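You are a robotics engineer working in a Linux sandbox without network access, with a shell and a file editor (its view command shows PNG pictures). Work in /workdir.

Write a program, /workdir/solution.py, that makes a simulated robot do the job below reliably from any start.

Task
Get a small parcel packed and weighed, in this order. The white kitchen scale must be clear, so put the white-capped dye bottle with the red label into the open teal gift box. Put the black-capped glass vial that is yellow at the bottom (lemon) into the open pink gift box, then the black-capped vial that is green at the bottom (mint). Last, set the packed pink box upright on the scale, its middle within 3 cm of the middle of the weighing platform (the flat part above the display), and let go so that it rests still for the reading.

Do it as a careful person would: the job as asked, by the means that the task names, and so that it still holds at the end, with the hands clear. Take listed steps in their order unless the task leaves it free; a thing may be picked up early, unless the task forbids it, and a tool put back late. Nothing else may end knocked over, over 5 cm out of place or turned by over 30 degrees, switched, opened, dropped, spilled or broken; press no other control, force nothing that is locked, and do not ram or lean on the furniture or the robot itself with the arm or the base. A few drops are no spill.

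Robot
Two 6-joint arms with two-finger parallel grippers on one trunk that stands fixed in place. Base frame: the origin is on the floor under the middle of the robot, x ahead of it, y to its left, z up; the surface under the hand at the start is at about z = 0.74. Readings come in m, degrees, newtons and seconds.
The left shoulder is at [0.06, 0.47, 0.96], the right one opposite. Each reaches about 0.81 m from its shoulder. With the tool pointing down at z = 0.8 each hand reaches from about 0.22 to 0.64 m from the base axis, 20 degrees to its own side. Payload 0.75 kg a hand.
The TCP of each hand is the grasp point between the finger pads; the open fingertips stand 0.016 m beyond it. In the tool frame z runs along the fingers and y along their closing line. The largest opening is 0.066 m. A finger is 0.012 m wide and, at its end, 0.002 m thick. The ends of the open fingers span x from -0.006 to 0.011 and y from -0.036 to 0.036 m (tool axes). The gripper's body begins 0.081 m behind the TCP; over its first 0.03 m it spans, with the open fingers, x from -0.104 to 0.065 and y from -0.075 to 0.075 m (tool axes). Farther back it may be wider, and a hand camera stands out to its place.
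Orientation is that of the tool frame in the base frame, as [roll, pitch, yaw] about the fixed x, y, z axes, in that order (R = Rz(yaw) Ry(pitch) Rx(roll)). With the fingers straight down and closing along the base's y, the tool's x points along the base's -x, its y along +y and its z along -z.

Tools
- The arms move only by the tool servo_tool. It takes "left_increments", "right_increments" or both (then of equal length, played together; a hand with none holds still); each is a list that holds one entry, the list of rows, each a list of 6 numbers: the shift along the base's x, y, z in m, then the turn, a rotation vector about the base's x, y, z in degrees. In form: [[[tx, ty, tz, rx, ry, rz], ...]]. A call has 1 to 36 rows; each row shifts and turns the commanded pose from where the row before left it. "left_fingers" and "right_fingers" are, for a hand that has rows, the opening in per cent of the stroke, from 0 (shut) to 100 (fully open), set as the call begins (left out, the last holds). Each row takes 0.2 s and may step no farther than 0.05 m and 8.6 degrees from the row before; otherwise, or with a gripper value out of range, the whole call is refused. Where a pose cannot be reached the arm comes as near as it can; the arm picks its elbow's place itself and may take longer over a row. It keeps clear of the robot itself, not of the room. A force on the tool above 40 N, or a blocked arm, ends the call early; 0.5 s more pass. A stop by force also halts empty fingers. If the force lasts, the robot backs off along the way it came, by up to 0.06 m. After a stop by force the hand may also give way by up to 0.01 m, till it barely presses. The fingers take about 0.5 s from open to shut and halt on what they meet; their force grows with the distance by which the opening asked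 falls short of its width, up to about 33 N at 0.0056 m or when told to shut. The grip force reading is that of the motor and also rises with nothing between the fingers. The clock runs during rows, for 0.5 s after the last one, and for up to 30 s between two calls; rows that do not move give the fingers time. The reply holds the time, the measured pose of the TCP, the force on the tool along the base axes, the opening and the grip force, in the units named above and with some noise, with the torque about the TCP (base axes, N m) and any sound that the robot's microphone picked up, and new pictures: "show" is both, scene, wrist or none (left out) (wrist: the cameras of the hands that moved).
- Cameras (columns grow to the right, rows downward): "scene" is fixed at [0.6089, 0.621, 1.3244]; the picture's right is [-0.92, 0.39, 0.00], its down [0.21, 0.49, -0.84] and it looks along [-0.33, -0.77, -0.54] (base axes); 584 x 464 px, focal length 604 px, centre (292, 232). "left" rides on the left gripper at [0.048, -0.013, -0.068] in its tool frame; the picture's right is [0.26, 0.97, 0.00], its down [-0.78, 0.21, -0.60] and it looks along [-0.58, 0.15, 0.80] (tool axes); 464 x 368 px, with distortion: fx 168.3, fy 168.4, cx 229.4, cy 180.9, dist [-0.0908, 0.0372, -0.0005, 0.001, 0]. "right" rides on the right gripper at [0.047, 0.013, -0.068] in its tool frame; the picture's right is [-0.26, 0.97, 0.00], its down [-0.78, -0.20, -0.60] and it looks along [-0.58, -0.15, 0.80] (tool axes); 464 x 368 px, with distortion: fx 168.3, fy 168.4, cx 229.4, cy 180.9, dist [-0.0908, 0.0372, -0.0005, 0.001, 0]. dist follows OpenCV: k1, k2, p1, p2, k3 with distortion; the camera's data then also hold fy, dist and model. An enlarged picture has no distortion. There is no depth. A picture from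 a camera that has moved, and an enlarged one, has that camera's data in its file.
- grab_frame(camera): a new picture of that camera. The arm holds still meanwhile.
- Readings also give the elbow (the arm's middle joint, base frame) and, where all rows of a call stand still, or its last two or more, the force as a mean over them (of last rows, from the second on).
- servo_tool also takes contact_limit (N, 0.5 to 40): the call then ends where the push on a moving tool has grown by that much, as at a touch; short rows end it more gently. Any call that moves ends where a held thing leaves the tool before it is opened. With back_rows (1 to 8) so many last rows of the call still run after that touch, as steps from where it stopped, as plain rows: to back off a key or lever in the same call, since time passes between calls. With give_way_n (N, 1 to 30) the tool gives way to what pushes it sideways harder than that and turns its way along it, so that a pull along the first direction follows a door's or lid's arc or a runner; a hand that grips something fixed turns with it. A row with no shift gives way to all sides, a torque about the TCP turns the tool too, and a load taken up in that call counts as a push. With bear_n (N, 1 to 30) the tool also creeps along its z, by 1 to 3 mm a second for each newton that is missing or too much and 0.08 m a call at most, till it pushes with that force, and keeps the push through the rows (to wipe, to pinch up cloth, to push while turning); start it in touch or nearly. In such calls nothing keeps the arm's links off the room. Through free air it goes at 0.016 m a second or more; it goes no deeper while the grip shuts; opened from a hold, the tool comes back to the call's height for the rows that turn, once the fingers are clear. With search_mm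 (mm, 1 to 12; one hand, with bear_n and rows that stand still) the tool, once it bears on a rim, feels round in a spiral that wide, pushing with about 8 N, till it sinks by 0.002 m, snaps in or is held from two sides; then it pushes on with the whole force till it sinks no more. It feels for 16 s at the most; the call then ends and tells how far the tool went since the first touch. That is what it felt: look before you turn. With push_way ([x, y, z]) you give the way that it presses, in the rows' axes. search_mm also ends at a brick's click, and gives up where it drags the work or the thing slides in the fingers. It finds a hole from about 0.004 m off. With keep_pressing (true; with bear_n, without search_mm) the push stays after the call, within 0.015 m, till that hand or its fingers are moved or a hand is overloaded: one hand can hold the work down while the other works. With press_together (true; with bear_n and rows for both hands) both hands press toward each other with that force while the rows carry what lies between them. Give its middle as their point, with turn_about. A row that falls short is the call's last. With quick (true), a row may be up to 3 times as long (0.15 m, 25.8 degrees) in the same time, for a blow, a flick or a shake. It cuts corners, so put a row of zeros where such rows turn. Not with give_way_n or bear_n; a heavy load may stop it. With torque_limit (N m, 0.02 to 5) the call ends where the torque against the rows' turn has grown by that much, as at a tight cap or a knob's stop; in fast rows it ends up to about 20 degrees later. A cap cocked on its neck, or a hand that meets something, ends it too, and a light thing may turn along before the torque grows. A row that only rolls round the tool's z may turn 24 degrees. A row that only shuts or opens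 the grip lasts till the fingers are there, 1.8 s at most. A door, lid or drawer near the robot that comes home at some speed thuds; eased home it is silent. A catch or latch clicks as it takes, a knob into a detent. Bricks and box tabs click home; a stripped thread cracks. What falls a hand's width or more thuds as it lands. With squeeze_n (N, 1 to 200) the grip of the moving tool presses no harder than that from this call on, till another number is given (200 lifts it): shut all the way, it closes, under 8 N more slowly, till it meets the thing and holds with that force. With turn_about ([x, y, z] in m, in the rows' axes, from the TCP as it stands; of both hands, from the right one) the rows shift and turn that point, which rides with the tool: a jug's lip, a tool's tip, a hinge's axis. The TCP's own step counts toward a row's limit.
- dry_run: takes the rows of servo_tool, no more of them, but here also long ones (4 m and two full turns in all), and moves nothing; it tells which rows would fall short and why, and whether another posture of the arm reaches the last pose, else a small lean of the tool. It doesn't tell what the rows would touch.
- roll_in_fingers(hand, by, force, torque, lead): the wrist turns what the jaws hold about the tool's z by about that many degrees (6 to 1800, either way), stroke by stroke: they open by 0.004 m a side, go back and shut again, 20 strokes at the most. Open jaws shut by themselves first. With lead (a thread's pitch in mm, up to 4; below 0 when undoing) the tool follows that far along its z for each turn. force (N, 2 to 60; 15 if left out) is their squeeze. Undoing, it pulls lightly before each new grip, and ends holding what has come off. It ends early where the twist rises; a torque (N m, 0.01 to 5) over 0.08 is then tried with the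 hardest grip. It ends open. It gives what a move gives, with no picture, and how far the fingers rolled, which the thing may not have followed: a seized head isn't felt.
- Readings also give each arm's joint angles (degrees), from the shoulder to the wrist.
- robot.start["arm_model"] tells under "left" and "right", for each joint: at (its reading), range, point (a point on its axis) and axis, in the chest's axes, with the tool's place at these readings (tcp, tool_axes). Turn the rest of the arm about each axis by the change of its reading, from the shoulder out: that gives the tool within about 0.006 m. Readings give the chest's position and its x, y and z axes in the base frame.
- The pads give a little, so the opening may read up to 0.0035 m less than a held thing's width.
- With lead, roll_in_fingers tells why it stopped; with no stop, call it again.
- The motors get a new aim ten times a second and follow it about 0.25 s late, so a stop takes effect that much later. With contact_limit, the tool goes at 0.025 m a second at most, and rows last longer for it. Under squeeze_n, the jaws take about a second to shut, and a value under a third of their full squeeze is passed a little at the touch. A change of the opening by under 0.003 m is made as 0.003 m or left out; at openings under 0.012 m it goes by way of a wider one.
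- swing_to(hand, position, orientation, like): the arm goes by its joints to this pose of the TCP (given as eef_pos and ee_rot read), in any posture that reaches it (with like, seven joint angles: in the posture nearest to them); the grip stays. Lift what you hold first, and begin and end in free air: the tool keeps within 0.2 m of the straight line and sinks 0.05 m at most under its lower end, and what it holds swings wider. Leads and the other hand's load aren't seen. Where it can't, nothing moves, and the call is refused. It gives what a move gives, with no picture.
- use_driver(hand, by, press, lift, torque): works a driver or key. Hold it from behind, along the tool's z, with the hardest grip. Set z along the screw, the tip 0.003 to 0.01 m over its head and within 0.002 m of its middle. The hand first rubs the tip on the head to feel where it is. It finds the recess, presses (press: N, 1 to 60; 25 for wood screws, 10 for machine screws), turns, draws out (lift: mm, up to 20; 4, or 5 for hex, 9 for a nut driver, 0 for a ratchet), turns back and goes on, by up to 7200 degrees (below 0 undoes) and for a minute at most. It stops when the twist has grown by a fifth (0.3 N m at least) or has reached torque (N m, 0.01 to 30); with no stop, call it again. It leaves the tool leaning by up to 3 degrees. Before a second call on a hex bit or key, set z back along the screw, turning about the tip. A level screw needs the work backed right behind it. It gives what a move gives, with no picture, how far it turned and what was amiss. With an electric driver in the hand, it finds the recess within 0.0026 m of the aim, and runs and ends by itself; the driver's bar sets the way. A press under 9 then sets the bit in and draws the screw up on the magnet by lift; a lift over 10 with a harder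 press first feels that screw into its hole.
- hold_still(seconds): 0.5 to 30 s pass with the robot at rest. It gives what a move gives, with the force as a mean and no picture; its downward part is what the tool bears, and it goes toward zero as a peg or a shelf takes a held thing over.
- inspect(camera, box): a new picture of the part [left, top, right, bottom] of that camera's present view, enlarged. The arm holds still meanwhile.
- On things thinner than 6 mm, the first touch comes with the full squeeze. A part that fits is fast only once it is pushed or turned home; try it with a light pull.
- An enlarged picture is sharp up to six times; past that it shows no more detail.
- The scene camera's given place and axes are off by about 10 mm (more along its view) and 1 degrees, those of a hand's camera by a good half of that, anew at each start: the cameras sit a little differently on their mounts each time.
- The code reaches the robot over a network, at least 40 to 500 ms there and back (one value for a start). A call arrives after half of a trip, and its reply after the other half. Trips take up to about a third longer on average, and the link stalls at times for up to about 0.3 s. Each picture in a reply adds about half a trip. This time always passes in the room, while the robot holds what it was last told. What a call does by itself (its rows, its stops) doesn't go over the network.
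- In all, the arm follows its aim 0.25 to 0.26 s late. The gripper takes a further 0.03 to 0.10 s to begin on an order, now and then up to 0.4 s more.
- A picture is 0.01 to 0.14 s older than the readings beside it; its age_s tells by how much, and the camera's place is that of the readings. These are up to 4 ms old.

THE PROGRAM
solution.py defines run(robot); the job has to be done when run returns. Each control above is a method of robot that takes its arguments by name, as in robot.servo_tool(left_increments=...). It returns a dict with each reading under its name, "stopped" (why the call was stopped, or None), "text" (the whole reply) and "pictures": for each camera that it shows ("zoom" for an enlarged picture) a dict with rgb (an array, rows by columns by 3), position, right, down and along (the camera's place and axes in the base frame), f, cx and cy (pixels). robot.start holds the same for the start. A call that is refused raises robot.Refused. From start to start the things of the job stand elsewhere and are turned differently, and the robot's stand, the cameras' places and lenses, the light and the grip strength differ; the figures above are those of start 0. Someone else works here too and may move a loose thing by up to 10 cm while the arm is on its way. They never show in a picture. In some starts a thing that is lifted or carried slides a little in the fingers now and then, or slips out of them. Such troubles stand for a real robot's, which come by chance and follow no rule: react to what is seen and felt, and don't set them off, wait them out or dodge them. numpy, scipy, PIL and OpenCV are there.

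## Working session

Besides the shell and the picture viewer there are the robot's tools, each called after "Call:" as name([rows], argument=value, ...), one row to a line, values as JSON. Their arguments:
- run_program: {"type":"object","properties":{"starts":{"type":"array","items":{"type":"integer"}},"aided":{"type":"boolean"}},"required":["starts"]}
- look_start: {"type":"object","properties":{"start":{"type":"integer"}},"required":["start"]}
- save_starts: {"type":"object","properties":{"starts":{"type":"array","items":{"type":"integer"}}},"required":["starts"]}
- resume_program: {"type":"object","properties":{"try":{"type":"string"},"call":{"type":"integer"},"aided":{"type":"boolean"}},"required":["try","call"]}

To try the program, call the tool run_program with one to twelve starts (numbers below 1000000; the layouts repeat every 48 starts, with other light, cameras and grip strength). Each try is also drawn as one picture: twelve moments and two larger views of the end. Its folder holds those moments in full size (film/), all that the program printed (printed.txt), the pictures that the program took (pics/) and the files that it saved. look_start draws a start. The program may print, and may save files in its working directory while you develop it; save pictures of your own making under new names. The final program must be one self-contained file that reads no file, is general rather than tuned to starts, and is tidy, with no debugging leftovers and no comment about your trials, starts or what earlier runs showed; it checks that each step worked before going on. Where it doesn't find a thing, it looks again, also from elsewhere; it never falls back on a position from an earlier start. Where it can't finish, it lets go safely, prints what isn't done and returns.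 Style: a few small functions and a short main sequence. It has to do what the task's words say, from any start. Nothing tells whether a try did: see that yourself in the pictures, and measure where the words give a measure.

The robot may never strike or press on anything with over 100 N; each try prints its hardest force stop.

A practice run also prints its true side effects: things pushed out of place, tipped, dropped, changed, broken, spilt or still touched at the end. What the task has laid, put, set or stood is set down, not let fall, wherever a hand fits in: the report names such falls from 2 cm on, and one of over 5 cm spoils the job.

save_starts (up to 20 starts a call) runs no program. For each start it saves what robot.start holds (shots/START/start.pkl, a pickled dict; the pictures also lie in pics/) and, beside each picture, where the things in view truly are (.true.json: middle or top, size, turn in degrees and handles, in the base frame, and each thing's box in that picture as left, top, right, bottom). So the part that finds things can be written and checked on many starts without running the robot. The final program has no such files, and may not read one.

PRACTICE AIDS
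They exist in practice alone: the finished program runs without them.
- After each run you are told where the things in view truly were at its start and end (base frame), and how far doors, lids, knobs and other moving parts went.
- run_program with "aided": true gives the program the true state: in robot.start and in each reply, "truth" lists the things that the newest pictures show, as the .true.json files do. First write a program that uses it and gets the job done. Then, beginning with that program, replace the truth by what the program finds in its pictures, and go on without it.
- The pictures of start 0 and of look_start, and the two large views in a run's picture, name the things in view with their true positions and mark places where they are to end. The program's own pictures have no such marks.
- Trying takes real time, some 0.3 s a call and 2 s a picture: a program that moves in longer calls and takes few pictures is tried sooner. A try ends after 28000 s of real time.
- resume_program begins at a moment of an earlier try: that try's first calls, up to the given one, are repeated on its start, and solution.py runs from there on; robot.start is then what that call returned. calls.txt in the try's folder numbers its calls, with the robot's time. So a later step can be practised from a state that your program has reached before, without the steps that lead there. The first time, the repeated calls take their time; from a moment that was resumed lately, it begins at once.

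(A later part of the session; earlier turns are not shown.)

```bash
    half, height, floor = np.array([0.0655, 0.0655]), 0.097, 0.007
    corners = half[0] * np.array([[1, -1, 0], [1, 1, 0], [-1, 1, 0], [-1, -1, 0]])
    walls = list(zip(corners, np.roll(corners, -1, 0)))
    stances = [Pose(np.zeros(3), turn(UP, a)) for a in range(0, 90, 10)]
    width, opening = 0.002, 0.034

    def __init__(self, name, colour):
        super().__init__(name)
        self.colour = colour

    def outline(self, eye):
        facing = np.array([eye[0], eye[1], -eye[0], -eye[1]]) > self.half[0] + 0.06 * (eye[2] - self.height)
        top, parts = self.height * UP, []
        for i, (a, b) in enumerate(self.walls):
            parts.append(line(a + top, b + top, PALE, 14))
            if facing[i]:
                parts += [line(b + top, a + top, self.colour, 6), line(a, b, self.colour, 6)]
                if not facing[i - 1]:
                    parts.append(line(a + top, a, self.colour, 6))
                if not facing[(i + 1) % 4]:
                    parts.append(line(b, b + top, self.colour, 6))
        return np.vstack(parts)

    def aside(self, points):
        return abs(self.inset(points))

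    def surface(self):
        return np.vstack([np.linspace(a, b, 10) + z * UP for a, b in self.walls for z in (0, self.height)])

    def screens(self, eye, point):
        """The walls whose planes lie between the eye and a point."""
        eye, point = self.pose.into([eye, point])
        return [self.pose.out(grid(a, b + self.height * UP, 0.015)) for a, b in self.walls
                if ((eye - a) @ (a + b)) * ((point - a) @ (a + b)) < 0]

    def grips(self):
        """Points to pinch, in the thing's frame, with the headings that the hand may have there."""
        return [((a + b) / 2 + (self.height - 0.014) * UP, bearing(self.pose.R @ (b - a)) + back)
                for a, b in self.walls for back in (0, 180)]

    def spots(self):
        """Places on the floor, and a cost that keeps them a little off the middle, so that a second thing has room."""
        spots = grid([-0.032, -0.032, self.floor], [0.032, 0.032, self.floor], 0.008)
        return self.pose.out(spots), 0.1 * ((length(level(spots)) - 0.02) / 0.02) ** 2

    def bears(self, thing):
        return self.inset(thing.pose.out(thing.height / 2 * UP)) > 0.004


class Flask(Thing):
    """A thing that is round about its z axis; it stands, or lies on its side."""
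    margin = 0.002
    stances = [Pose(np.zeros(3), np.eye(3))]

    def outline(self, eye):
        toward, away = np.arctan2(eye[1], eye[0]), length(level(eye))
        parts = []
        for r, low, high, kind, n in self.sides:
            if away > 1.5 * r:
                a, b = ring(r, 0, toward + np.arccos(r / away) * np.array([1, -1]))
                parts += [line(a + low * UP, a + high * UP, kind, n), line(b + high * UP, b + low * UP, kind, n)]
        for r, h, kind, way, at_end in self.arcs:
            if at_end and (eye[2] - h) * way < 0:
                parts.append(path(ring(r, h, toward + np.pi + np.linspace(-1.5, 1.5, 11) * -way), kind))
            else:
                parts.append(path(ring(r, h, toward + np.linspace(-1.2, 1.2, 9) * way), kind))
        return np.vstack(parts)

    def aside(self, points):
        q = self.pose.into(points)
        return np.hypot(np.maximum(length(level(q)) - self.radius, 0), np.minimum(q[..., 2], 0))

    def surface(self):
        return np.vstack([ring(self.radius, z, np.arange(8) * np.pi / 4) for z in (0, 0.02, 0.04)])

    def band(self, view, pose, radius, low, high):
        """The colour of the side that faces the camera, between two heights."""
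        angles = np.radians(bearing(pose.into(view.eye)) + np.linspace(-50, 50, 9))
        return view.colour(pose.out(np.vstack([ring(radius, z, angles) for z in np.linspace(low, high, 4)])))

    def grips(self):
        return [(self.grip_height * UP, heading) for heading in range(0, 360, 12)]


class Vial(Flask):
    radius, height, grip_height = 0.0105, 0.059, 0.0515
    width, opening = 0.018, 0.044
    sides = [(.0105, .002, .038, GLASS, 9), (.009, .047, .058, GLASS, 5)]
    arcs = [(.0105, .001, GLASS, 1, True), (.009, .0465, DARK, 1, False), (.0088, .059, GLASS, -1, True)]

    def __init__(self, name, yellow):
        super().__init__(name)
        self.yellow = yellow

    def looks_right(self, view, fit):
        label, shoulder, cap = (self.band(view, fit.pose, *band) for band in
                                ((.0105, .003, .010), (.0105, .027, .034), (.009, .049, .056)))
        if fit.match < 0.4 or label is None or shoulder is None or cap is None:
            return False
        return cap[1] < 0.8 * shoulder[1] and (label[2] < 0.52 * label[1]) == self.yellow


class Bottle(Flask):
    radius, height, grip_height = 0.0155, 0.079, 0.065
    width, opening = 0.023, 0.052
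    sides = [(.0155, .002, .034, ANY, 8), (.0145, .037, .047, DARK, 4), (.0115, .060, .077, ANY, 5)]
    arcs = [(.0155, .001, ANY, 1, True), (.0155, .036, DARK, 1, False), (.0115, .058, DARK, -1, False), (.0112, .079, ANY, -1, True)]

    def looks_right(self, view, fit):
        shoulder, cap = self.band(view, fit.pose, .0145, .039, .046), self.band(view, fit.pose, .0115, .061, .072)
        if fit.match < 0.4 or shoulder is None or cap is None:
            return False
        return cap[1] > 1.4 * shoulder[1] and cap[0] < 1.5 * cap[1]


# ---------------------------------------------------------------- cameras and hands

def finger_sections(gap, side):
    return np.array([[[x, side * (gap / 2 + y), z] for x in (x0, x1) for y in (0, thick)] for z, x0, x1, thick in FINGER])


def hand_points(gap):
    """Points on those parts of the hand that may come near a thing, in the tool frame."""
    depths = np.arange(-0.068, 0.0161, 0.007)
    x0, x1, thick = (np.interp(depths, FINGER[::-1, 0], FINGER[::-1, i]) for i in (1, 2, 3))
    fingers = [grid([a, side * gap / 2, z], [b, side * (gap / 2 + t), z], 0.014)
               for z, a, b, t in zip(depths, x0, x1, thick) for side in (1, -1)]
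    return np.vstack(fingers + [grid(low, high, 0.011) for low, high in HAND_BLOCKS])


class Camera:
    def __init__(self, robot, name):
        self.robot, self.name = robot, name
        self.offset = np.zeros(3)

    def correction(self):
        return Pose(self.offset, np.eye(3))

    def screens(self):
        return []

    def view(self):
        return View(self.robot.grab_frame(camera=self.name)["pictures"][self.name], self.correction())

    def close_up(self, view, point):
        """An enlarged picture of what the view shows round a point."""
        size = np.array(view.clear.shape[::-1])
        part = size * np.clip(0.14 * view.pixels_per_metre(point) / size[1], 0.17, 0.5)
        corner = np.clip(view.project(point) - part / 2, 0, size - part)
        box = [int(v) for v in (*corner, *(corner + part))]
        return View(self.robot.inspect(camera=self.name, box=box)["pictures"]["zoom"], self.correction())


class Hand(Camera):
    def __init__(self, robot, name, side):
        super().__init__(robot, name)
        self.reading = robot.start
        self.shoulder = np.array([0.06, 0.47 * side, 0.96])
        self.rest = Pose(np.array([0.2, 0.4 * side, 1.0]), tool_axes(0, 0))
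        self.lookouts = [Pose(np.array([x, y * side, z]), tool_axes(-heading * side, tilt)) for x, y, z, heading, tilt in
                         ((0.33, 0.16, 0.98, 30, 12), (0.28, 0.06, 0.98, 60, 15), (0.48, 0.24, 0.98, 70, 15))]
        self.lean, self.rise = np.zeros(3), 0.0
        self.load, self.hold = None, None
        self.measure_mount()

    def read_pose(self):
        R = Rotation.from_euler("xyz", self.reading[self.name + "_ee_rot"], degrees=True).as_matrix()
        return Pose(np.array(self.reading[self.name + "_eef_pos"]), R)

    def gap(self):
        return self.reading[self.name + "_finger_gap"]

    def pose(self):
        """The read pose, corrected by the lean and the rise that the arm shows in its own plane."""
        read = self.read_pose()
        lean = turn(UP, bearing(read.p - self.shoulder)) @ self.lean
        return Pose(read.p + self.rise * UP, turn(lean, 1) @ read.R)

    def correction(self):
        return self.pose() * Pose(self.offset, np.eye(3)) * self.read_pose().inverse()

    def screens(self):
        tool = self.pose()
        sections = [finger_sections(self.gap(), side) for side in (1, -1)]
        parts = [tool.out(np.linspace(a, b, 4).reshape(-1, 3)) for s in sections for a, b in zip(s, s[1:])]
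        if isinstance(self.load, Flask):
            parts.append((tool * self.hold).out(self.load.surface() * [1.2, 1.2, self.load.height / 0.04]))
        return parts

    def measure_mount(self):
        """Finds where the camera sits on the hand from how the open fingers show in its picture."""
        view, tool = View(self.reading["pictures"][self.name], self.correction()), self.pose()
        corners = np.array([[15.6, 17.6, -20], [8, 3, 16], [8, 0, 16], [-1.3, 0, 16], [-17.8, 4.4, -30]]) / 1000 + [0, STROKE / 2, 0]
        pairs, mirror = ((0, 1, 16), (2, 3, 6), (3, 4, 16)), [1, -1, 1]
        edges = np.vstack([line(corners[a], corners[b], DARK, n) for a, b, n in pairs]
                          + [line(corners[b] * mirror, corners[a] * mirror, DARK, n) for a, b, n in pairs])
        _, rough = best_place(view, edges, tool.out(grid([-0.015] * 3, [0.015] * 3, 0.0015)), tool.R, 0.001)
        fit = refine(view, lambda eye: edges, rough, np.array([.003, .003, .003, .3, .3, .3]), 0.002)
        self.offset = -tool.into(fit.pose.p) if fit.match > 0.5 else np.zeros(3)

    def measure_lean(self, fits):
        """Finds the arm's lean and rise from things that stand upright on the table."""
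        tool, rows, misses = self.pose(), [], []
        for fit in fits:
            (x, y, _), axis = fit.pose.p - tool.p, fit.pose.R[:, 2]
            doubt = np.hypot([*np.radians(fit.spread[3:5]), fit.spread[2]], [0.01, 0.01, 0.002])
            rows.append(np.array([[1, 0, 0], [0, 1, 0], [y, -x, 1]]) / doubt[:, None])
            misses.append(np.array([axis[1], -axis[0], TABLE - fit.pose.p[2]]) / doubt)
        about_x, about_y, rise = np.linalg.lstsq(np.vstack(rows), np.hstack(misses), rcond=None)[0]
        self.lean = self.lean + np.degrees([about_x, about_y, 0]) @ turn(UP, bearing(tool.p - self.shoulder))
        self.rise += rise

    def posture(self, p, R):
        """How far the arm is stretched (m), its wrist bent and its hand turned out of the arm's plane (degrees)."""
        wrist = p - HAND_LENGTH * R[:, 2] - self.shoulder
        stretch = length(wrist)
        pitch = np.arcsin(wrist[..., 2] / stretch) - np.arccos(np.minimum(stretch / ARM_LENGTH, 1))
        bend = np.degrees(np.arcsin(np.sin(pitch) * (unit(level(wrist)) @ R[:, 2]) - np.cos(pitch) * R[2, 2]))
        return stretch, bend, abs((bearing(R[:, 1]) - 90 - bearing(wrist) + 180) % 360 - 180)

    def within_reach(self, goal):
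        """The goal, leaned outward as far as the arm needs to get there."""
        hinge = unit(np.cross(goal.p - self.shoulder, UP))
        leaned = [turn(hinge, lean) @ goal.R for lean in range(45)]
        return Pose(goal.p, next((R for R in leaned if self.posture(goal.p, R)[0] < FULL_STRETCH), leaned[-1]))

    def step(self, shift=np.zeros(3), rotation=np.zeros(3), gap=None, pace=0.03):
        n = int(np.clip(np.ceil(max(length(shift) / pace, length(rotation) / 7)), 1, 33))
        orders = {self.name + "_increments": [[(np.r_[shift, rotation] / n).tolist()] * n + [[0.0] * 6] * (1 if gap is None else 3)]}
        if gap is not None:
            orders[self.name + "_fingers"] = 100 * gap / STROKE
        self.reading = self.robot.servo_tool(**orders)
        if self.reading["stopped"]:
            raise Setback(f"the {self.name} hand was stopped: {self.reading['stopped']}")

    def go(self, goal, near=0.006, pace=0.03):
        """Moves to a pose, making up for the arm's lag."""
        goal = self.within_reach(goal)
        for _ in range(8):
            now = self.pose()
            shift, rotation = goal.p - now.p, twist(now.R, goal.R)
            if length(shift) < near and length(rotation) < 3:
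                return
            self.step(shift, rotation, pace=pace)
        if length(goal.p - self.pose().p) > near + 0.01:
            raise Setback(f"the {self.name} hand doesn't get to its place")

    def lift(self, height):
        """Moves straight up till the hand is at least that high."""
        start = self.pose()
        goal = self.within_reach(start.shifted((height + 0.008 - start.p[2]) * UP))
        for _ in range(6):
            now = self.pose()
            if now.p[2] > height - 0.004:
                return
            self.step((goal.p - now.p)[2] * UP, twist(now.R, goal.R), pace=0.015)

    def travel(self, goal, height=TRAVEL_HEIGHT):
        self.lift(height)
        now = self.pose()
        if length(twist(now.R, goal.R)) > 100:
            middle = (now.p + goal.p) / 2
            self.go(Pose(middle, tool_axes(bearing(middle - self.shoulder), 10)), near=0.02)
        self.go(goal, near=0.01)

    def touch_down(self, goal):
        """Lowers the load in short steps till something bears it."""
        self.go(goal.shifted(0.018 * UP), near=0.003, pace=0.015)
        for _ in range(14):
            before = self.pose().p[2]
            self.step(-0.003 * UP)
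            if before - self.pose().p[2] < 0.001:
                return
        raise Setback(f"nothing bears the {self.load.name}")

    def grip(self, thing):
        self.step(gap=0)
        self.step()
        self.load, self.hold = thing, self.pose().inverse() * thing.pose
        if not self.still_holds():
            raise Setback(f"the grip missed the {thing.name}")

    def still_holds(self):
        return self.load is not None and -0.006 < self.gap() - self.load.width < 0.01

    def release(self):
        self.load.pose, self.load = self.pose() * self.hold, None
        self.step(gap=min(self.gap() + 0.018, STROKE))


# ---------------------------------------------------------------- the work place

def backed_off(pose):
    """A pose at travel height from which the hand's camera sees where the fingers will be."""
    return pose.shifted(pose.R[:, 2] * (TRAVEL_HEIGHT - pose.p[2]) / min(pose.R[2, 2], -0.8))


def pinch(value, fine, limit):
    """A cost that starts where a value stops being fine, and is 1 at its limit."""
    return np.maximum((value - fine) / (limit - fine), 0) ** 4


class Bench:
    """What is known of the things on the table, and the means to look again."""

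    def __init__(self, robot):
        self.scene = Camera(robot, "scene")
        self.hands = [Hand(robot, "left", 1), Hand(robot, "right", -1)]
        self.active = None
        self.scale, self.pink, self.teal = Scale("scale"), Box("pink box", PINK), Box("teal box", TEAL)
        self.bottle, self.lemon, self.mint = Bottle("dye bottle"), Vial("lemon vial", True), Vial("mint vial", False)
        self.large = [self.scale, self.pink, self.teal]

    def others(self, *but):
        return [t for t in self.large + [self.bottle, self.lemon, self.mint] if t.pose and t not in but]

    def ground(self, points, thing):
        """The points, moved up or down onto whatever would bear the thing there."""
        z = np.full(len(points), TABLE)
        if thing is not self.scale and self.scale.pose:
            z[self.scale.inset(points) > 0] = TABLE + self.scale.height
        for box in (self.pink, self.teal):
            if isinstance(thing, Flask) and box.pose:
                z[box.inset(points) > 0] = box.pose.p[2] + box.floor
        return np.c_[points[:, :2], z]

    def send(self, hand, pose):
        """Moves a hand to a pose above the table, with the other one out of its way."""
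        if self.active and self.active is not hand:
            self.active.travel(self.active.rest)
        self.active = hand
        hand.travel(pose)

    def mask(self, camera, view, thing, point=None):
        """Hides the fingers and, for a small thing at a known point, the box walls in front of it."""
        view.uncover()
        screens = camera.screens()
        if point is not None:
            screens += [s for box in (self.pink, self.teal) if box.pose for s in box.screens(view.eye, point)]
        for screen in screens:
            view.cover(screen)

    def search(self, view, thing, centre, radius, stances):
        """Rough poses of the thing within a square round centre, best first."""
        tile = min(0.06, radius)
        step = max(1.25 * thing.margin, 1.5 / view.pixels_per_metre(centre))
        offsets, found = grid([-tile, -tile, 0], [tile, tile, 0], step), []
        for middle in centre + grid([tile - radius, tile - radius, 0], [radius - tile, radius - tile, 0], 2 * tile):
            places = self.ground(middle + offsets, thing)
            if view.clear[view.index(view.project(places))].any():
                found.append(max((best_place(view, thing.outline(s.into(view.eye - middle)), places + s.p, s.R, thing.margin)
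                                  for s in stances), key=lambda f: f[0]))
        return [pose for _, pose in sorted(found, key=lambda f: -f[0])]

    def fit_large(self, camera, view, thing, centre, radius, lean=1.5):
        self.mask(camera, view, thing)
        starts = self.search(view, thing, centre, radius, thing.stances)[:3]
        slack = np.array([0.015, 0.015, 0.004 * lean, lean, lean, 10])
        fits = [refine(view, thing.outline, start, slack, 0.012) for start in starts]
        fits = [refine(view, thing.outline, fit.pose, slack / 2, 0.004) for fit in fits]
        return max((f for f in fits if thing.looks_right(view, f)), key=lambda f: f.worth, default=None)

    def fit_small(self, camera, view, thing, point, stances):
        view = camera.close_up(view, point + 0.025 * UP)
        self.mask(camera, view, thing, point)
        for start in self.search(view, thing, point, 0.025, stances):
            fit = refine(view, thing.outline, start, np.array([.01, .01, .004, 1.5, 1.5, 1.5]), 0.003)
            if thing.looks_right(view, fit):
                return fit

    def spot(self, camera, view, thing, centre, radius):
        """Looks for a thing round centre in one view, and notes its pose if it's there."""
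        if thing in self.large:
            fit = self.fit_large(camera, view, thing, centre, radius)
        else:
            self.mask(camera, view, thing)
            points = [centre] if radius < 0.03 else [r.p for r in self.search(view, thing, centre, radius, thing.stances)[:4]]
            fit = next(filter(None, (self.fit_small(camera, view, thing, p, thing.stances) for p in points)), None)
        if fit:
            thing.pose = fit.pose
        return fit

    def watch(self, hand, thing):
        """Brings the large things and this one up to date from the hand's camera. Returns how far it has moved."""
        view, before = hand.view(), thing.pose.p
        for other in self.large:
            if other not in (thing, hand.load):
                self.spot(hand, view, other, other.pose.p, 0.12)
        if not self.spot(hand, view, thing, before, 0.12 if thing in self.large else 0):
            raise Setback(f"the {thing.name} isn't where it was")
        return length(level(thing.pose.p - before))

    def cameras(self):
        """Cameras to look with, one after another: first as they stand, then from the lookouts."""
        yield self.active
        yield self.scene
        for i in range(len(self.active.lookouts)):
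            for hand in sorted(self.hands, key=lambda h: h is not self.active):
                self.send(hand, hand.lookouts[i])
                yield hand

    def find(self, thing):
        for camera in self.cameras():
            view = camera.view()
            areas = [(thing.pose.p, 0.12 if thing in self.large else 0)] if thing.pose else []
            if any(self.spot(camera, view, thing, *area) for area in areas + [(WORK_MIDDLE, WORK_RADIUS)]):
                return
        raise Impasse(f"the {thing.name} can't be found")

    def survey(self):
        """Finds the large things, and by them the errors of both arms and of the scene camera."""
        for hand in self.hands:
            hand.travel(hand.rest)
        for hand in self.hands[::-1]:
            for lookout in hand.lookouts:
                self.send(hand, lookout)
                view = hand.view()
                fits = [self.fit_large(hand, view, thing, WORK_MIDDLE, WORK_RADIUS, lean=4) for thing in self.large]
                if any(fits):
                    hand.measure_lean([fit for fit in fits if fit])
                    break
            view = hand.view()
            for thing, fit in zip(self.large, fits):
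                if fit:
                    self.spot(hand, view, thing, fit.pose.p, 0.06)
        self.send(self.active, self.active.rest)
        view = self.scene.view()
        pairs = [(t, self.fit_large(self.scene, view, t, t.pose.p, 0.06, lean=3)) for t in self.others()]
        if any(fit for _, fit in pairs):
            self.scene.offset = np.median([t.pose.p - fit.pose.p for t, fit in pairs if fit], 0)
        for thing in self.large:
            if not thing.pose:
                self.find(thing)

    def room(self, points, obstacles):
        """The least distance from each set of points to the obstacles and to the robot's stand."""
        stand = np.hypot(np.maximum(points[..., 0] - STAND_FRONT, 0), np.maximum(points[..., 2] - STAND_TOP, 0))
        return np.min([stand] + [thing.distance(points) for thing in obstacles], (0, -1))

    def strain(self, hand, p, R, points, obstacles):
        """The cost of having the tool at each of the places p: about 1 where reach or room run out."""
        stretch, bend, roll = hand.posture(p, R)
        cost = pinch(stretch, 0.5, FULL_STRETCH) + pinch(bend, 45, 15) + pinch(roll, 0, 95)
        if cost.min() < 2:
            points = points @ R.T
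            points = points[points[:, 2] + p[..., 2].min() < TABLE + 0.14]
            cost = cost + pinch(self.room(p[..., None, :] + points, obstacles), 0.03, 0.004)
        return cost

    def plan_place(self, hand, tool, thing, target):
        """The cost and the pose of the best place for a tool that holds the thing as it would at `tool`."""
        spots, costs = target.spots()
        points = np.vstack([hand_points(thing.width + 0.018), tool.into(thing.pose.out(thing.surface()))])
        obstacles = [t for t in self.others(thing, self.scale) if not (thing in self.large and thing.bears(t))]
        best = (np.inf, None)
        for angle in range(-150, 151, 10):
            R = turn(UP, angle)
            p = spots + R @ (tool.p - thing.pose.p)
            cost = costs + self.strain(hand, p, R @ tool.R, points, obstacles) + pinch(abs(angle), 0, 200)
            if target is self.scale:
                cost += 0.2 * np.sin(np.radians(2 * bearing(target.pose.R.T @ R @ thing.pose.R[:, 0]))) ** 2
            if cost.min() < best[0]:
                best = (cost.min(), Pose(p[cost.argmin()], R @ tool.R))
        return best

    def plan(self, thing, target, hands):
        """The hand, the point on the thing and the tool's orientation with which to take it to the target."""
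        points, plans = hand_points(thing.opening), []
        obstacles = self.others() if thing in self.large else self.others(thing)
        for hand in hands:
            for tilt in range(0, 49, 4):
                grips = []
                for point, heading in thing.grips():
                    R = tool_axes(heading, tilt)
                    tool = Pose(thing.pose.out(point) - R @ PAD, R)
                    cost = self.strain(hand, tool.p, R, points, obstacles) + 0.002 * abs(tilt - 8)
                    if thing not in self.large and cost < 2:
                        sight = np.linspace(tool.out(LENS) + 0.03 * UP, thing.pose.p + 0.01 * UP, 30)
                        cost += 0.5 * (self.room(sight, obstacles) < 0.005)
                    grips.append((cost, point, tool))
                for cost, point, tool in sorted(grips, key=lambda g: g[0])[:4 if thing in self.large else 1]:
                    if cost < 2:
                        plans.append((cost + self.plan_place(hand, tool, thing, target)[0], hand, point, tool.R))
        cost, *plan = min(plans, key=lambda p: p[0], default=(np.inf,))
        if cost > 3:
            raise Setback(f"no way to bring the {thing.name} to the {target.name} is in sight")
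        return plan


# ---------------------------------------------------------------- the steps

def take(bench, thing, target):
    """Closes in on a thing by eye, and grips it. Returns the hand."""
    def grasp():
        return Pose(thing.pose.out(point) - R @ PAD, R)

    hand, point, R = bench.plan(thing, target, bench.hands)
    bench.send(hand, backed_off(grasp()))
    hand.step(gap=thing.opening)
    bench.watch(hand, thing)
    hand, point, R = bench.plan(thing, target, [hand])
    hand.travel(grasp().shifted((TRAVEL_HEIGHT - grasp().p[2]) * UP))
    for height, near in ((0.065, 0.005), (0.03, 0.002)):
        hand.go(grasp().shifted(height * UP), near)
        if bench.watch(hand, thing) > 0.015:
            raise Setback(f"the {thing.name} has moved")
    hand.go(grasp(), near=0.002, pace=0.015)
    hand.grip(thing)
    return hand


def put(bench, hand, target):
    """Carries what the hand holds to the target, and sets it down there."""
    thing, taken = hand.load, hand.pose()
    height = taken.p[2] + 0.045 if thing in bench.large else TRAVEL_HEIGHT
    _, goal = bench.plan_place(hand, taken, thing, target)
    if thing not in bench.large:
        hand.travel(backed_off(goal))
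        bench.watch(hand, target)
        _, goal = bench.plan_place(hand, taken, thing, target)
    hand.travel(goal.shifted((height - goal.p[2]) * UP), height)
    hand.touch_down(goal)
    hand.release()
    hand.lift(TRAVEL_HEIGHT)
    hand.travel(backed_off(goal))


def bring(bench, thing, target):
    """Gets a thing into or onto its target, and sees that it's there."""
    for _ in range(TRIES):
        bench.find(target)
        bench.find(thing)
        if target.bears(thing):
            return
        try:
            put(bench, take(bench, thing, target), target)
        except Setback as setback:
            print(f"Trying again: {setback}")
            if bench.active.load:
                raise Impasse(str(setback))
            bench.active.lift(TRAVEL_HEIGHT)
    raise Impasse(f"the {thing.name} doesn't get to the {target.name}")


def run(robot):
    bench = Bench(robot)
    steps = [(bench.bottle, bench.teal), (bench.lemon, bench.pink), (bench.mint, bench.pink), (bench.pink, bench.scale)]
    try:
        bench.survey()
        while steps:
            bring(bench, *steps[0])
            steps.pop(0)
        print("The parcel is packed and stands on the scale.")
    except (Impasse, Setback, robot.Refused) as trouble:
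        print(f"Stopped, as {trouble}. Not done:", "; ".join(f"{a.name} to {b.name}" for a, b in steps))
    bench.active.travel(bench.active.rest)
E
cat > tail.py <<'E'


# ======================= dev harness =======================
import pickle as _pk, sys as _sys, traceback as _tb, time as _time
_run = run
_LOG, _OUT, _TR = [], [], {}
def _say(*a):
    _OUT.append(f'[{len(_LOG)}] ' + ' '.join(str(x) for x in a))
def _note(r):
    T = r.get('truth')
    if T:
        for t in T:
            n = {'kitchen scale': 'scale', 'red dye bottle': 'dye bottle', 'lemon scent vial': 'lemon vial', 'mint scent vial': 'mint vial'}.get(t['name'])
            if t['name'] == 'gift box':
                c = np.array(t['centre'])
                n = min((k for k in ('pink box', 'teal box') if k in _TR), key=lambda k: length(c - _TR[k]['centre']), default=None) if 'pink box' in _TR and 'teal box' in _TR else ('pink box' if c[1] < .06 else 'teal box')
            if n:
                if n in _TR and length(np.array(t['centre']) - _TR[n]['centre']) > .002 and not any(h.load and h.load.name == n for h in _H): _say('TRUTH moved', n, _TR[n]['centre'], '->', t['centre'], t.get('foot_top_z'))
                _TR[n] = t
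_H = []
class _Proxy:
    def __init__(s, robot): s._r = robot; s.start = robot.start; s.Refused = robot.Refused; _LOG.append(('start', {}, robot.start)); _note(robot.start)
    def __getattr__(s, k):
        def f(**kw):
            r = getattr(s._r, k)(**kw); _LOG.append((k, kw, r)); _note(r)
            if k == 'servo_tool':
                h = 'left' if 'left_increments' in kw else 'right'; d = np.sum(kw[h + '_increments'][0], 0)
                _say('  mv', h[0], (d[:3] * 1000).round(1), f'{length(d[3:]):.0f}d', kw.get(h + '_fingers', ''), '->', (np.array(r[h + '_eef_pos']) * 1000).round(1), 'F', np.round(r[h + '_ft_force']), 'gap', r[h + '_finger_gap'], f"t{r['t']:.0f}", r['stopped'] or '')
            return r
        return f
def _wrap(owner, name, after):
    f = owner[name] if isinstance(owner, dict) else getattr(owner, name)
    def g(*a, **k):
        t0 = _time.process_time(); r = f(*a, **k); after(r, _time.process_time() - t0, *a, **k); return r
    if isinstance(owner, dict): owner[name] = g
    else: setattr(owner, name, g)
def _fit(r, dt, b, cam, view, thing, *a, **k):
    if r is None: return _say('fit', cam.name, thing.name, 'none', f'{dt:.1f}s')
    t = _TR.get(thing.name); e = ''
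    if t: e = ((r.pose.out(thing.height / 2 * UP) - t['centre']) * 1000).round(0)
    _say('fit', cam.name, thing.name, f'm{r.match:.2f} s{r.seen:.2f}', r.pose.p.round(3), 'err', e, 'tilt', np.degrees(r.pose.R[:2, 2]).round(1), f'yaw{bearing(r.pose.R[:, 0]):.0f} {dt:.1f}s')
_wrap(Bench, 'fit_large', _fit); _wrap(Bench, 'fit_small', _fit)
_wrap(Bench, 'plan', lambda r, dt, b, thing, *a: _say('PLAN', thing.name, r[0].name, f'head{bearing(r[2][:, 1]) - 90:.0f} tilt{np.degrees(np.arccos(-r[2][2, 2])):.0f} {dt:.1f}s'))
_wrap(Bench, 'plan_place', lambda r, dt, b, hand, tool, thing, *a: hand.load and _say('PLACE', thing.name, f'{r[0]:.2f}', r[1] and r[1].p.round(3), r[1] and f'head{bearing(r[1].R[:, 1]) - 90:.0f}'))
_wrap(Hand, 'measure_lean', lambda r, dt, h, *a: _say('LEAN', h.name, h.lean.round(1), round(h.rise * 1000, 1), 'mount', (h.offset * 1000).round(1)))
_wrap(Hand, '__init__', lambda r, dt, h, *a: _H.append(h))
_wrap(Hand, 'grip', lambda r, dt, h, t: _say('GRIP', t.name, h.gap(), (h.pose().into(t.pose.out(getattr(t, 'grip_height', 0) * UP)) * 1000).round(1)))
_wrap(Hand, 'touch_down', lambda r, dt, h, g: _say('TOUCH', h.load.name, ((h.pose().p - g.p) * 1000).round(1)))
_print = print
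def print(*a): _say('PRINT', *a); _print(*a)
def run(robot):
    try: _run(_Proxy(robot))
    except BaseException as e: _say(_tb.format_exc()); _print(_tb.format_exc()[-600:])
    finally:
        if not getattr(robot, 'replay', False):
            open('dev.txt', 'w').write('\n'.join(_OUT) + '\n'); _pk.dump(_LOG, open('log.pkl', 'wb'))
E
cat > build.sh <<'E'
#!/bin/sh
cd /workdir && cat final.py tail.py > solution.py && python3 -m py_compile solution.py && echo built
E
chmod +x build.sh && ./build.sh && df -h /workdir | tail -1
```

```text
built
/dev/vda        252G  1.7G   80G   3% /
```

Call:
run_program(starts=[0], aided=true)

```text
start 0: the program ran to its end; ended at 216 s after 151 calls; force stops 0; side effects: none; picture: runs/007_start0/film.png
truly, at the start (base frame, m): red dye bottle middle [0.358, 0.15, 0.792], turned -90.0 degrees; gift box middle [0.58, 0.144, 0.788], turned -103.0 degrees; lemon scent vial middle [0.48, 0.02, 0.768], turned -90.0 degrees; gift box middle [0.34, -0.099, 0.788], turned 73.0 degrees; mint scent vial middle [0.42, -0.23, 0.768], turned -90.0 degrees; kitchen scale pan top [0.358, 0.15, 0.758], turned -90.0 degrees; vial cap middle [0.42, -0.23, 0.793], turned -90.0 degrees; red dye lid middle [0.358, 0.15, 0.833], turned to -0.0 degrees (shut 0.0, open 165.0); bottle cap middle [0.358, 0.15, 0.823], turned -90.0 degrees; vial cap middle [0.48, 0.02, 0.793], turned -90.0 degrees; kitchen scale tare button middle [0.254, 0.095, 0.759], slid to -0.0 (shut 0.0, open 0.002); kitchen scale middle [0.34, 0.15, 0.749], turned -90.0 degrees; spare cup middle [0.53, -0.26, 0.763], turned -90.0 degrees; stir stick middle [0.59, -0.14, 0.741], turned 70.0 degrees; spare cup middle [0.515, -0.36, 0.763],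 turned -90.0 degrees
truly, at the end (base frame, m): red dye bottle middle [0.327, 0.188, 0.792], turned -74.0 degrees; gift box middle [0.58, 0.144, 0.788], turned -103.0 degrees; lemon scent vial middle [0.346, 0.214, 0.786], turned -110.0 degrees; gift box middle [0.34, -0.099, 0.788], turned 73.0 degrees; mint scent vial middle [0.42, -0.23, 0.768], turned -90.0 degrees; kitchen scale pan top [0.358, 0.15, 0.758], turned -90.0 degrees; red dye lid middle [0.327, 0.188, 0.833], turned to -0.0 degrees (shut 0.0, open 165.0); vial cap middle [0.346, 0.214, 0.811], turned -110.0 degrees; bottle cap middle [0.327, 0.188, 0.823], turned -74.0 degrees; vial cap middle [0.42, -0.23, 0.793], turned -90.0 degrees; kitchen scale middle [0.34, 0.15, 0.749], turned -90.0 degrees; measuring jug middle [0.515, -0.525, 0.812], turned -90.0 degrees; kitchen scale tare button middle [0.254, 0.095, 0.759], slid to -0.0 (shut 0.0, open 0.002); spare cup middle [0.515, -0.36, 0.763], turned -90.0 degrees; spare cup middle [0.53, -0.26, 0.763], turned -90.0 degrees
truly, parts that move: red dye lid turns from 0 (shut) to 165 (open) degrees: -0 at the start, -0 to -0 on the way, -0 at the end; kitchen scale tare button slides from 0 (shut) to 2 (open) mm: -0 at the start, -0 to -0 on the way, -0 at the end; mould lid turns from 0 (shut) to 172 (open) degrees: -0 at the start, -0 to -0 on the way, -0 at the end
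Stopped, as the lemon vial can't be found. Not done: lemon vial to pink box; mint vial to pink box; pink box to scale
```

```bash
cd /workdir && grep -v ' mv ' runs/007_start0/dev.txt | head -70; ls -la runs/007_start0 | head -20
```

```text
total 1276
drwxr-xr-x 4 agent agent    4096 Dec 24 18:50 .
drwxr-xr-x 9 agent agent    4096 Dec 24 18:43 ..
-rw-r--r-- 1 agent agent    3144 Jan  1  1970 calls.txt
drwxr-xr-x 2 agent agent    4096 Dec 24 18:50 film
-rw-r--r-- 1 agent agent 1235946 Jan  1  1970 film.png
drwxr-xr-x 2 agent agent    4096 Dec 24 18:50 pics
-rw-r--r-- 1 agent agent     118 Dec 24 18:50 printed.txt
-rw-r--r-- 1 agent agent   42693 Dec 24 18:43 solution.pygrep: runs/007_start0/dev.txt: No such file or directory
```

View /workdir/runs/007_start0/film.png

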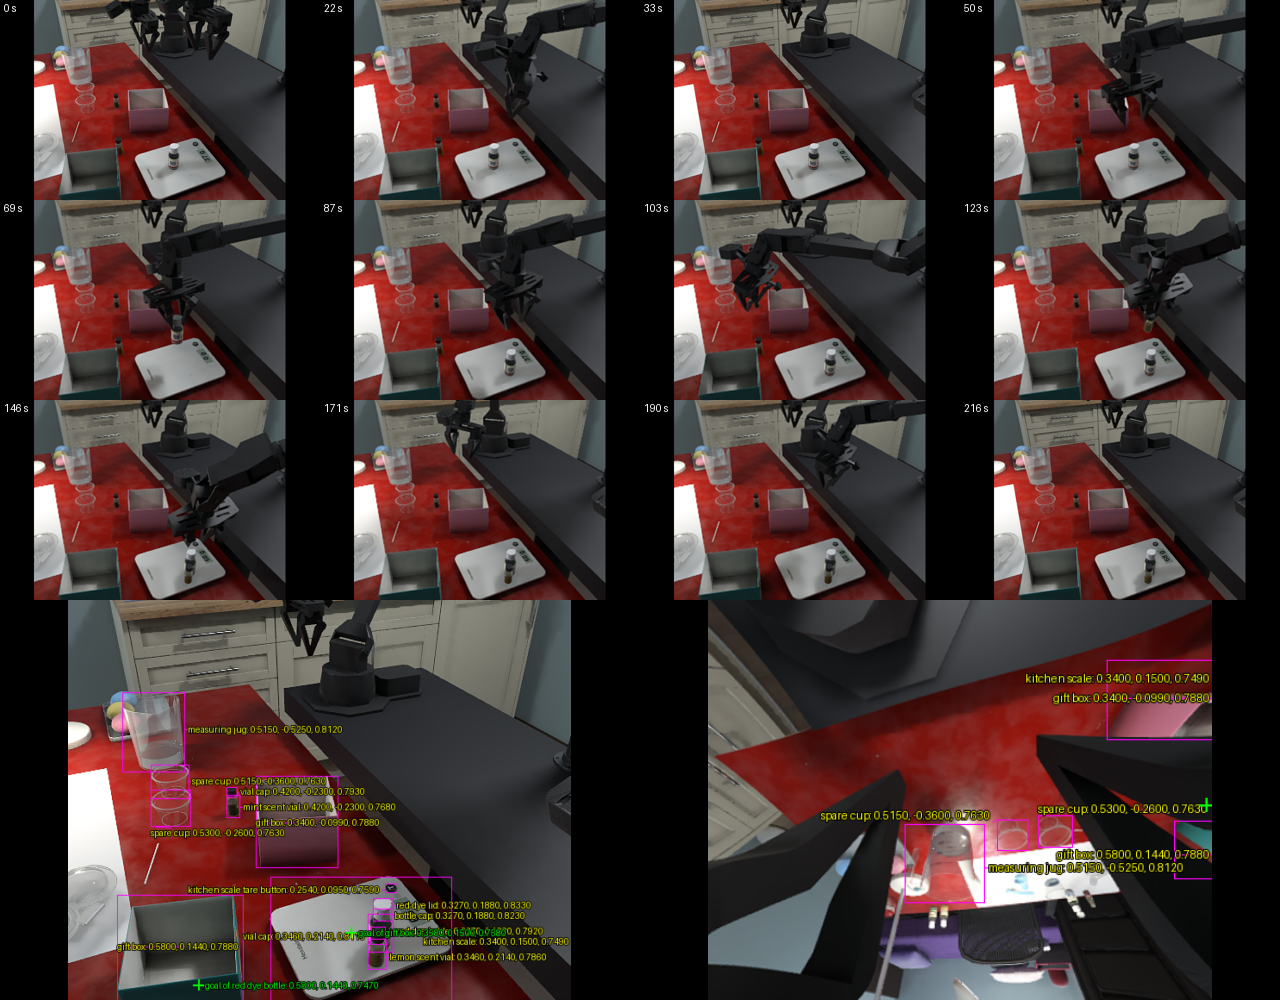

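```bash
cd /workdir && sed -i "s/if not getattr(robot, 'replay', False):/if type(robot).__name__ != 'Replay':/" tail.py && ./build.sh && cat > replay.py <<'E'
import sys, pickle, importlib.util, numpy as np
class Diverged(BaseException): pass
class Replay:
    class Refused(Exception): pass
    def __init__(s, L, stop=10**9): s.L=L; s.i=1; s.start=L[0][2]; s.stop=stop
    def __getattr__(s,k):
        def f(**kw):
            if s.i>=min(len(s.L),s.stop) or s.L[s.i][0]!=k: raise Diverged(f'{s.i} {k}')
            s.i+=1; return s.L[s.i-1][2]
        return f
def load(path='/workdir/solution.py'):
    sp=importlib.util.spec_from_file_location('sol',path); m=importlib.util.module_from_spec(sp); sys.modules['sol']=m; sp.loader.exec_module(m); return m
def log(run): return pickle.load(open(f'/workdir/runs/{run}/log.pkl','rb'))
E
```

```text
built
```

Call:
run_program(starts=[0], aided=true)

```text
start 0: the program ran to its end; ended at 221 s after 154 calls; force stops 0; side effects: none; picture: runs/008_start0/film.png
truly, at the start (base frame, m): red dye bottle middle [0.358, 0.15, 0.792], turned -90.0 degrees; gift box middle [0.58, 0.144, 0.788], turned -103.0 degrees; lemon scent vial middle [0.48, 0.02, 0.768], turned -90.0 degrees; gift box middle [0.34, -0.099, 0.788], turned 73.0 degrees; mint scent vial middle [0.42, -0.23, 0.768], turned -90.0 degrees; kitchen scale pan top [0.358, 0.15, 0.758], turned -90.0 degrees; vial cap middle [0.42, -0.23, 0.793], turned -90.0 degrees; red dye lid middle [0.358, 0.15, 0.833], turned to -0.0 degrees (shut 0.0, open 165.0); bottle cap middle [0.358, 0.15, 0.823], turned -90.0 degrees; vial cap middle [0.48, 0.02, 0.793], turned -90.0 degrees; kitchen scale tare button middle [0.254, 0.095, 0.759], slid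 to -0.0 (shut 0.0, open 0.002); kitchen scale middle [0.34, 0.15, 0.749], turned -90.0 degrees; spare cup middle [0.53, -0.26, 0.763], turned -90.0 degrees; stir stick middle [0.59, -0.14, 0.741], turned 70.0 degrees; spare cup middle [0.515, -0.36, 0.763], turned -90.0 degrees
truly, at the end (base frame, m): red dye bottle middle [0.319, 0.192, 0.792], turned -79.0 degrees; gift box middle [0.58, 0.144, 0.788], turned -103.0 degrees; lemon scent vial middle [0.289, 0.175, 0.786], turned -40.0 degrees; gift box middle [0.34, -0.099, 0.788], turned 73.0 degrees; mint scent vial middle [0.42, -0.23, 0.768], turned -90.0 degrees; kitchen scale pan top [0.358, 0.15, 0.758], turned -90.0 degrees; red dye lid middle [0.318, 0.192, 0.833], turned to -0.0 degrees (shut 0.0, open 165.0); bottle cap middle [0.319, 0.192, 0.823], turned -79.0 degrees; vial cap middle [0.289, 0.175, 0.811], turned -40.0 degrees; vial cap middle [0.42, -0.23, 0.793], turned -90.0 degrees; kitchen scale middle [0.34, 0.15, 0.749], turned -90.0 degrees; measuring jug middle [0.515, -0.525, 0.812], turned -90.0 degrees; kitchen scale tare button middle [0.254, 0.095, 0.759], slid to -0.0 (shut 0.0, open 0.002); spare cup middle [0.515, -0.36, 0.763], turned -90.0 degrees; spare cup middle [0.53, -0.26, 0.763], turned -90.0 degrees
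truly, parts that move: red dye lid turns from 0 (shut) to 165 (open) degrees: -0 at the start, -0 to -0 on the way, -0 at the end; kitchen scale tare button slides from 0 (shut) to 2 (open) mm: -0 at the start, -0 to -0 on the way, -0 at the end; mould lid turns from 0 (shut) to 172 (open) degrees: -0 at the start, -0 to -0 on the way, -0 at the end
Stopped, as the lemon vial can't be found. Not done: lemon vial to pink box; mint vial to pink box; pink box to scale
```

```bash
cd /workdir; grep -v ' mv ' runs/008_start0/dev.txt | head -50; ls -la runs/008_start0 | head -20
```

```text
[5] fit right scale m1.00 s0.28 [ 0.709 -0.401  0.74 ] err [ 369. -551.   -0.] tilt [ 0.1 -0.7] yaw178 2.7s
[5] fit right pink box m0.91 s0.82 [ 0.338 -0.086  0.746] err [-2. 11.  6.] tilt [ 0.2 -2.6] yaw72 0.9s
[5] fit right teal box m0.66 s0.82 [ 0.338 -0.087  0.746] err [-242. -233.    7.] tilt [ 0.4 -2.2] yaw72 0.8s
[5] LEAN right [-1.2  1.7  0. ] -3.6 mount [-5.1 -8.6  5.7]
[6] fit right scale m1.00 s0.28 [ 0.687 -0.388  0.741] err [ 347. -538.    1.] tilt [ 0.1 -0. ] yaw-91 0.1s
[6] fit right pink box m0.92 s0.81 [ 0.338 -0.094  0.739] err [-2.  4. -0.] tilt [ 0.1 -0.6] yaw72 0.1s
[6] fit right teal box m0.47 s0.89 [ 0.343 -0.079  0.739] err [-237. -223.   -0.] tilt [-0.1 -0.3] yaw72 0.1s
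[10] fit left scale m1.00 s0.55 [0.336 0.151 0.739] err [-4.  1. -1.] tilt [ 0.5 -0.5] yaw0 2.6s
[10] fit left pink box m0.78 s0.89 [0.34  0.158 0.724] err [  0. 257. -16.] tilt [ 0.5 -0.4] yaw0 0.8s
[10] fit left teal box m0.78 s0.89 [0.34  0.158 0.724] err [-240.   14.  -16.] tilt [ 0.5 -0.4] yaw0 0.8s
[10] LEAN left [ 0.3 -0.6  0. ] 11.1 mount [-1.5  0.5  0.9]
[11] fit left scale m1.00 s0.54 [0.339 0.151 0.75 ] err [-1.  1. 10.] tilt [-0.2  0. ] yaw0 0.1s
[11] fit left pink box m0.62 s0.75 [0.329 0.166 0.756] err [-11. 264.  17.] tilt [ 0.1 -0.1] yaw0 0.0s
[11] fit left teal box m0.62 s0.75 [0.329 0.166 0.756] err [-251.   21.   17.] tilt [ 0.1 -0.1] yaw0 0.0s
[13] fit scene scale m0.95 s0.99 [0.349 0.155 0.748] err [9. 5. 8.] tilt [0.3 0.4] yaw0 0.1s
[13] fit scene pink box none 0.0s
[13] fit scene teal box none 0.0s
[14] fit left teal box m0.40 s0.57 [0.273 0.218 0.757] err [-307.   74.   17.] tilt [ 0.1 -0.2] yaw0 0.2s
[16] fit left dye bottle none 0.0s
[17] fit left dye bottle none 0.0s
[18] fit left dye bottle none 0.0s
[19] fit left dye bottle none 0.0s
[21] fit scene dye bottle m0.74 s0.63 [0.355 0.145 0.761] err [-4. -5.  9.] tilt [-0.6  0.4] yaw0 0.0s
[21] PLAN dye bottle left head-36 tilt16 0.6s
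[24] fit left scale m0.98 s0.66 [0.339 0.151 0.75 ] err [-1.  1. 10.] tilt [-0.1 -0.2] yaw0 0.4s
[24] fit left pink box m0.66 s0.64 [0.313 0.184 0.759] err [-27. 283.  19.] tilt [ 0.1 -0.1] yaw0 0.2s
[24] fit left teal box m0.66 s0.64 [0.313 0.183 0.758] err [-267.   39.   19.] tilt [ 0.  -0.1] yaw0 0.1s
[25] fit left dye bottle m0.74 s1.00 [0.36  0.151 0.765] err [ 2.  0. 13.] tilt [-1.2 -0.2] yaw-0 0.0s
[25] PLAN dye bottle left head-84 tilt0 0.8s
[30] fit left scale m0.83 s0.75 [0.341 0.152 0.75 ] err [ 1.  2. 10.] tilt [-0.2  0.1] yaw0 0.4s
[30] fit left pink box m0.83 s0.46 [0.342 0.183 0.751] err [  2. 282.  12.] tilt [-0.  -0.2] yaw0 0.2s
[30] fit left teal box m0.83 s0.46 [0.342 0.183 0.751] err [-238.   39.   12.] tilt [-0.1 -0.2] yaw0 0.2s
[31] fit left dye bottle m0.68 s1.00 [0.36  0.149 0.76 ] err [ 2. -1.  8.] tilt [-0.2  0.7] yaw0 0.0s
[33] fit left scale m0.80 s0.66 [0.341 0.152 0.75 ] err [ 1.  2. 10.] tilt [-0.5 -0.1] yaw0 0.4s
[33] fit left pink box m0.69 s0.29 [0.327 0.2   0.758] err [-13. 299.  18.] tilt [-0.1  0.1] yaw1 0.2s
[33] fit left teal box m0.73 s0.27 [0.327 0.2   0.758] err [-253.   56.   18.] tilt [-0.1  0.1] yaw1 0.2s
[34] fit left dye bottle m0.74 s1.00 [0.359 0.15  0.767] err [ 1.  0. 15.] tilt [-1.   1.1] yaw0 0.0s
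[37] GRIP dye bottle 0.0218 [3.1 0.4 6.3]
[37] PLACE dye bottle 0.02 [0.326 0.213 0.836] head-74
[41] fit left scale m0.92 s0.70 [0.341 0.151 0.751] err [ 1.  1. 11.] tilt [-0.3 -0.1] yaw0 0.3s
[41] fit left pink box m0.43 s0.69 [0.321 0.177 0.758] err [-19. 276.  18.] tilt [0.1 0. ] yaw0 0.2s
[41] fit left teal box m0.42 s0.69 [0.321 0.177 0.758] err [-259.   33.   18.] tilt [ 0.1 -0. ] yaw0 0.2s
[41] PLACE dye bottle 0.02 [0.32  0.191 0.836] head-74
[50] TOUCH dye bottle [ 0.5 -1.1  2.5]
[54] fit left teal box m0.56 s0.75 [0.319 0.17  0.759] err [-261.   26.   20.] tilt [-0.1  0.1] yaw0 0.2s
[56] fit left dye bottle m0.68 s1.00 [0.319 0.192 0.768] err [-0.  1. 15.] tilt [-0.3  0.5] yaw0 0.0s
[57] fit left pink box m0.43 s0.75 [0.318 0.191 0.758] err [-22. 290.  19.] tilt [-0.1  0.1] yaw0 0.2s
[59] fit left lemon vial m0.86 s0.72 [0.489 0.014 0.742] err [ 9. -7.  3.] tilt [-0.6 -0.2] yaw-0 0.0s
[59] PLAN lemon vial left head-48 tilt20 2.0s
[62] fit left scale none 0.1s
total 47684
drwxr-xr-x  4 agent agent     4096 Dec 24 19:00 .
drwxr-xr-x 10 agent agent     4096 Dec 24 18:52 ..
-rw-r--r--  1 agent agent     3214 Jan  1  1970 calls.txt
-rw-r--r--  1 agent agent    13543 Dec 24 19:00 dev.txt
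drwxr-xr-x  2 agent agent     4096 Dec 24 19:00 film
-rw-r--r--  1 agent agent  1230390 Jan  1  1970 film.png
-rw-r--r--  1 agent agent 47506394 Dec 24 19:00 log.pkl
drwxr-xr-x  2 agent agent     4096 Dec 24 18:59 pics
-rw-r--r--  1 agent agent      118 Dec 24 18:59 printed.txt
-rw-r--r--  1 agent agent    42690 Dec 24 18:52 solution.py
```

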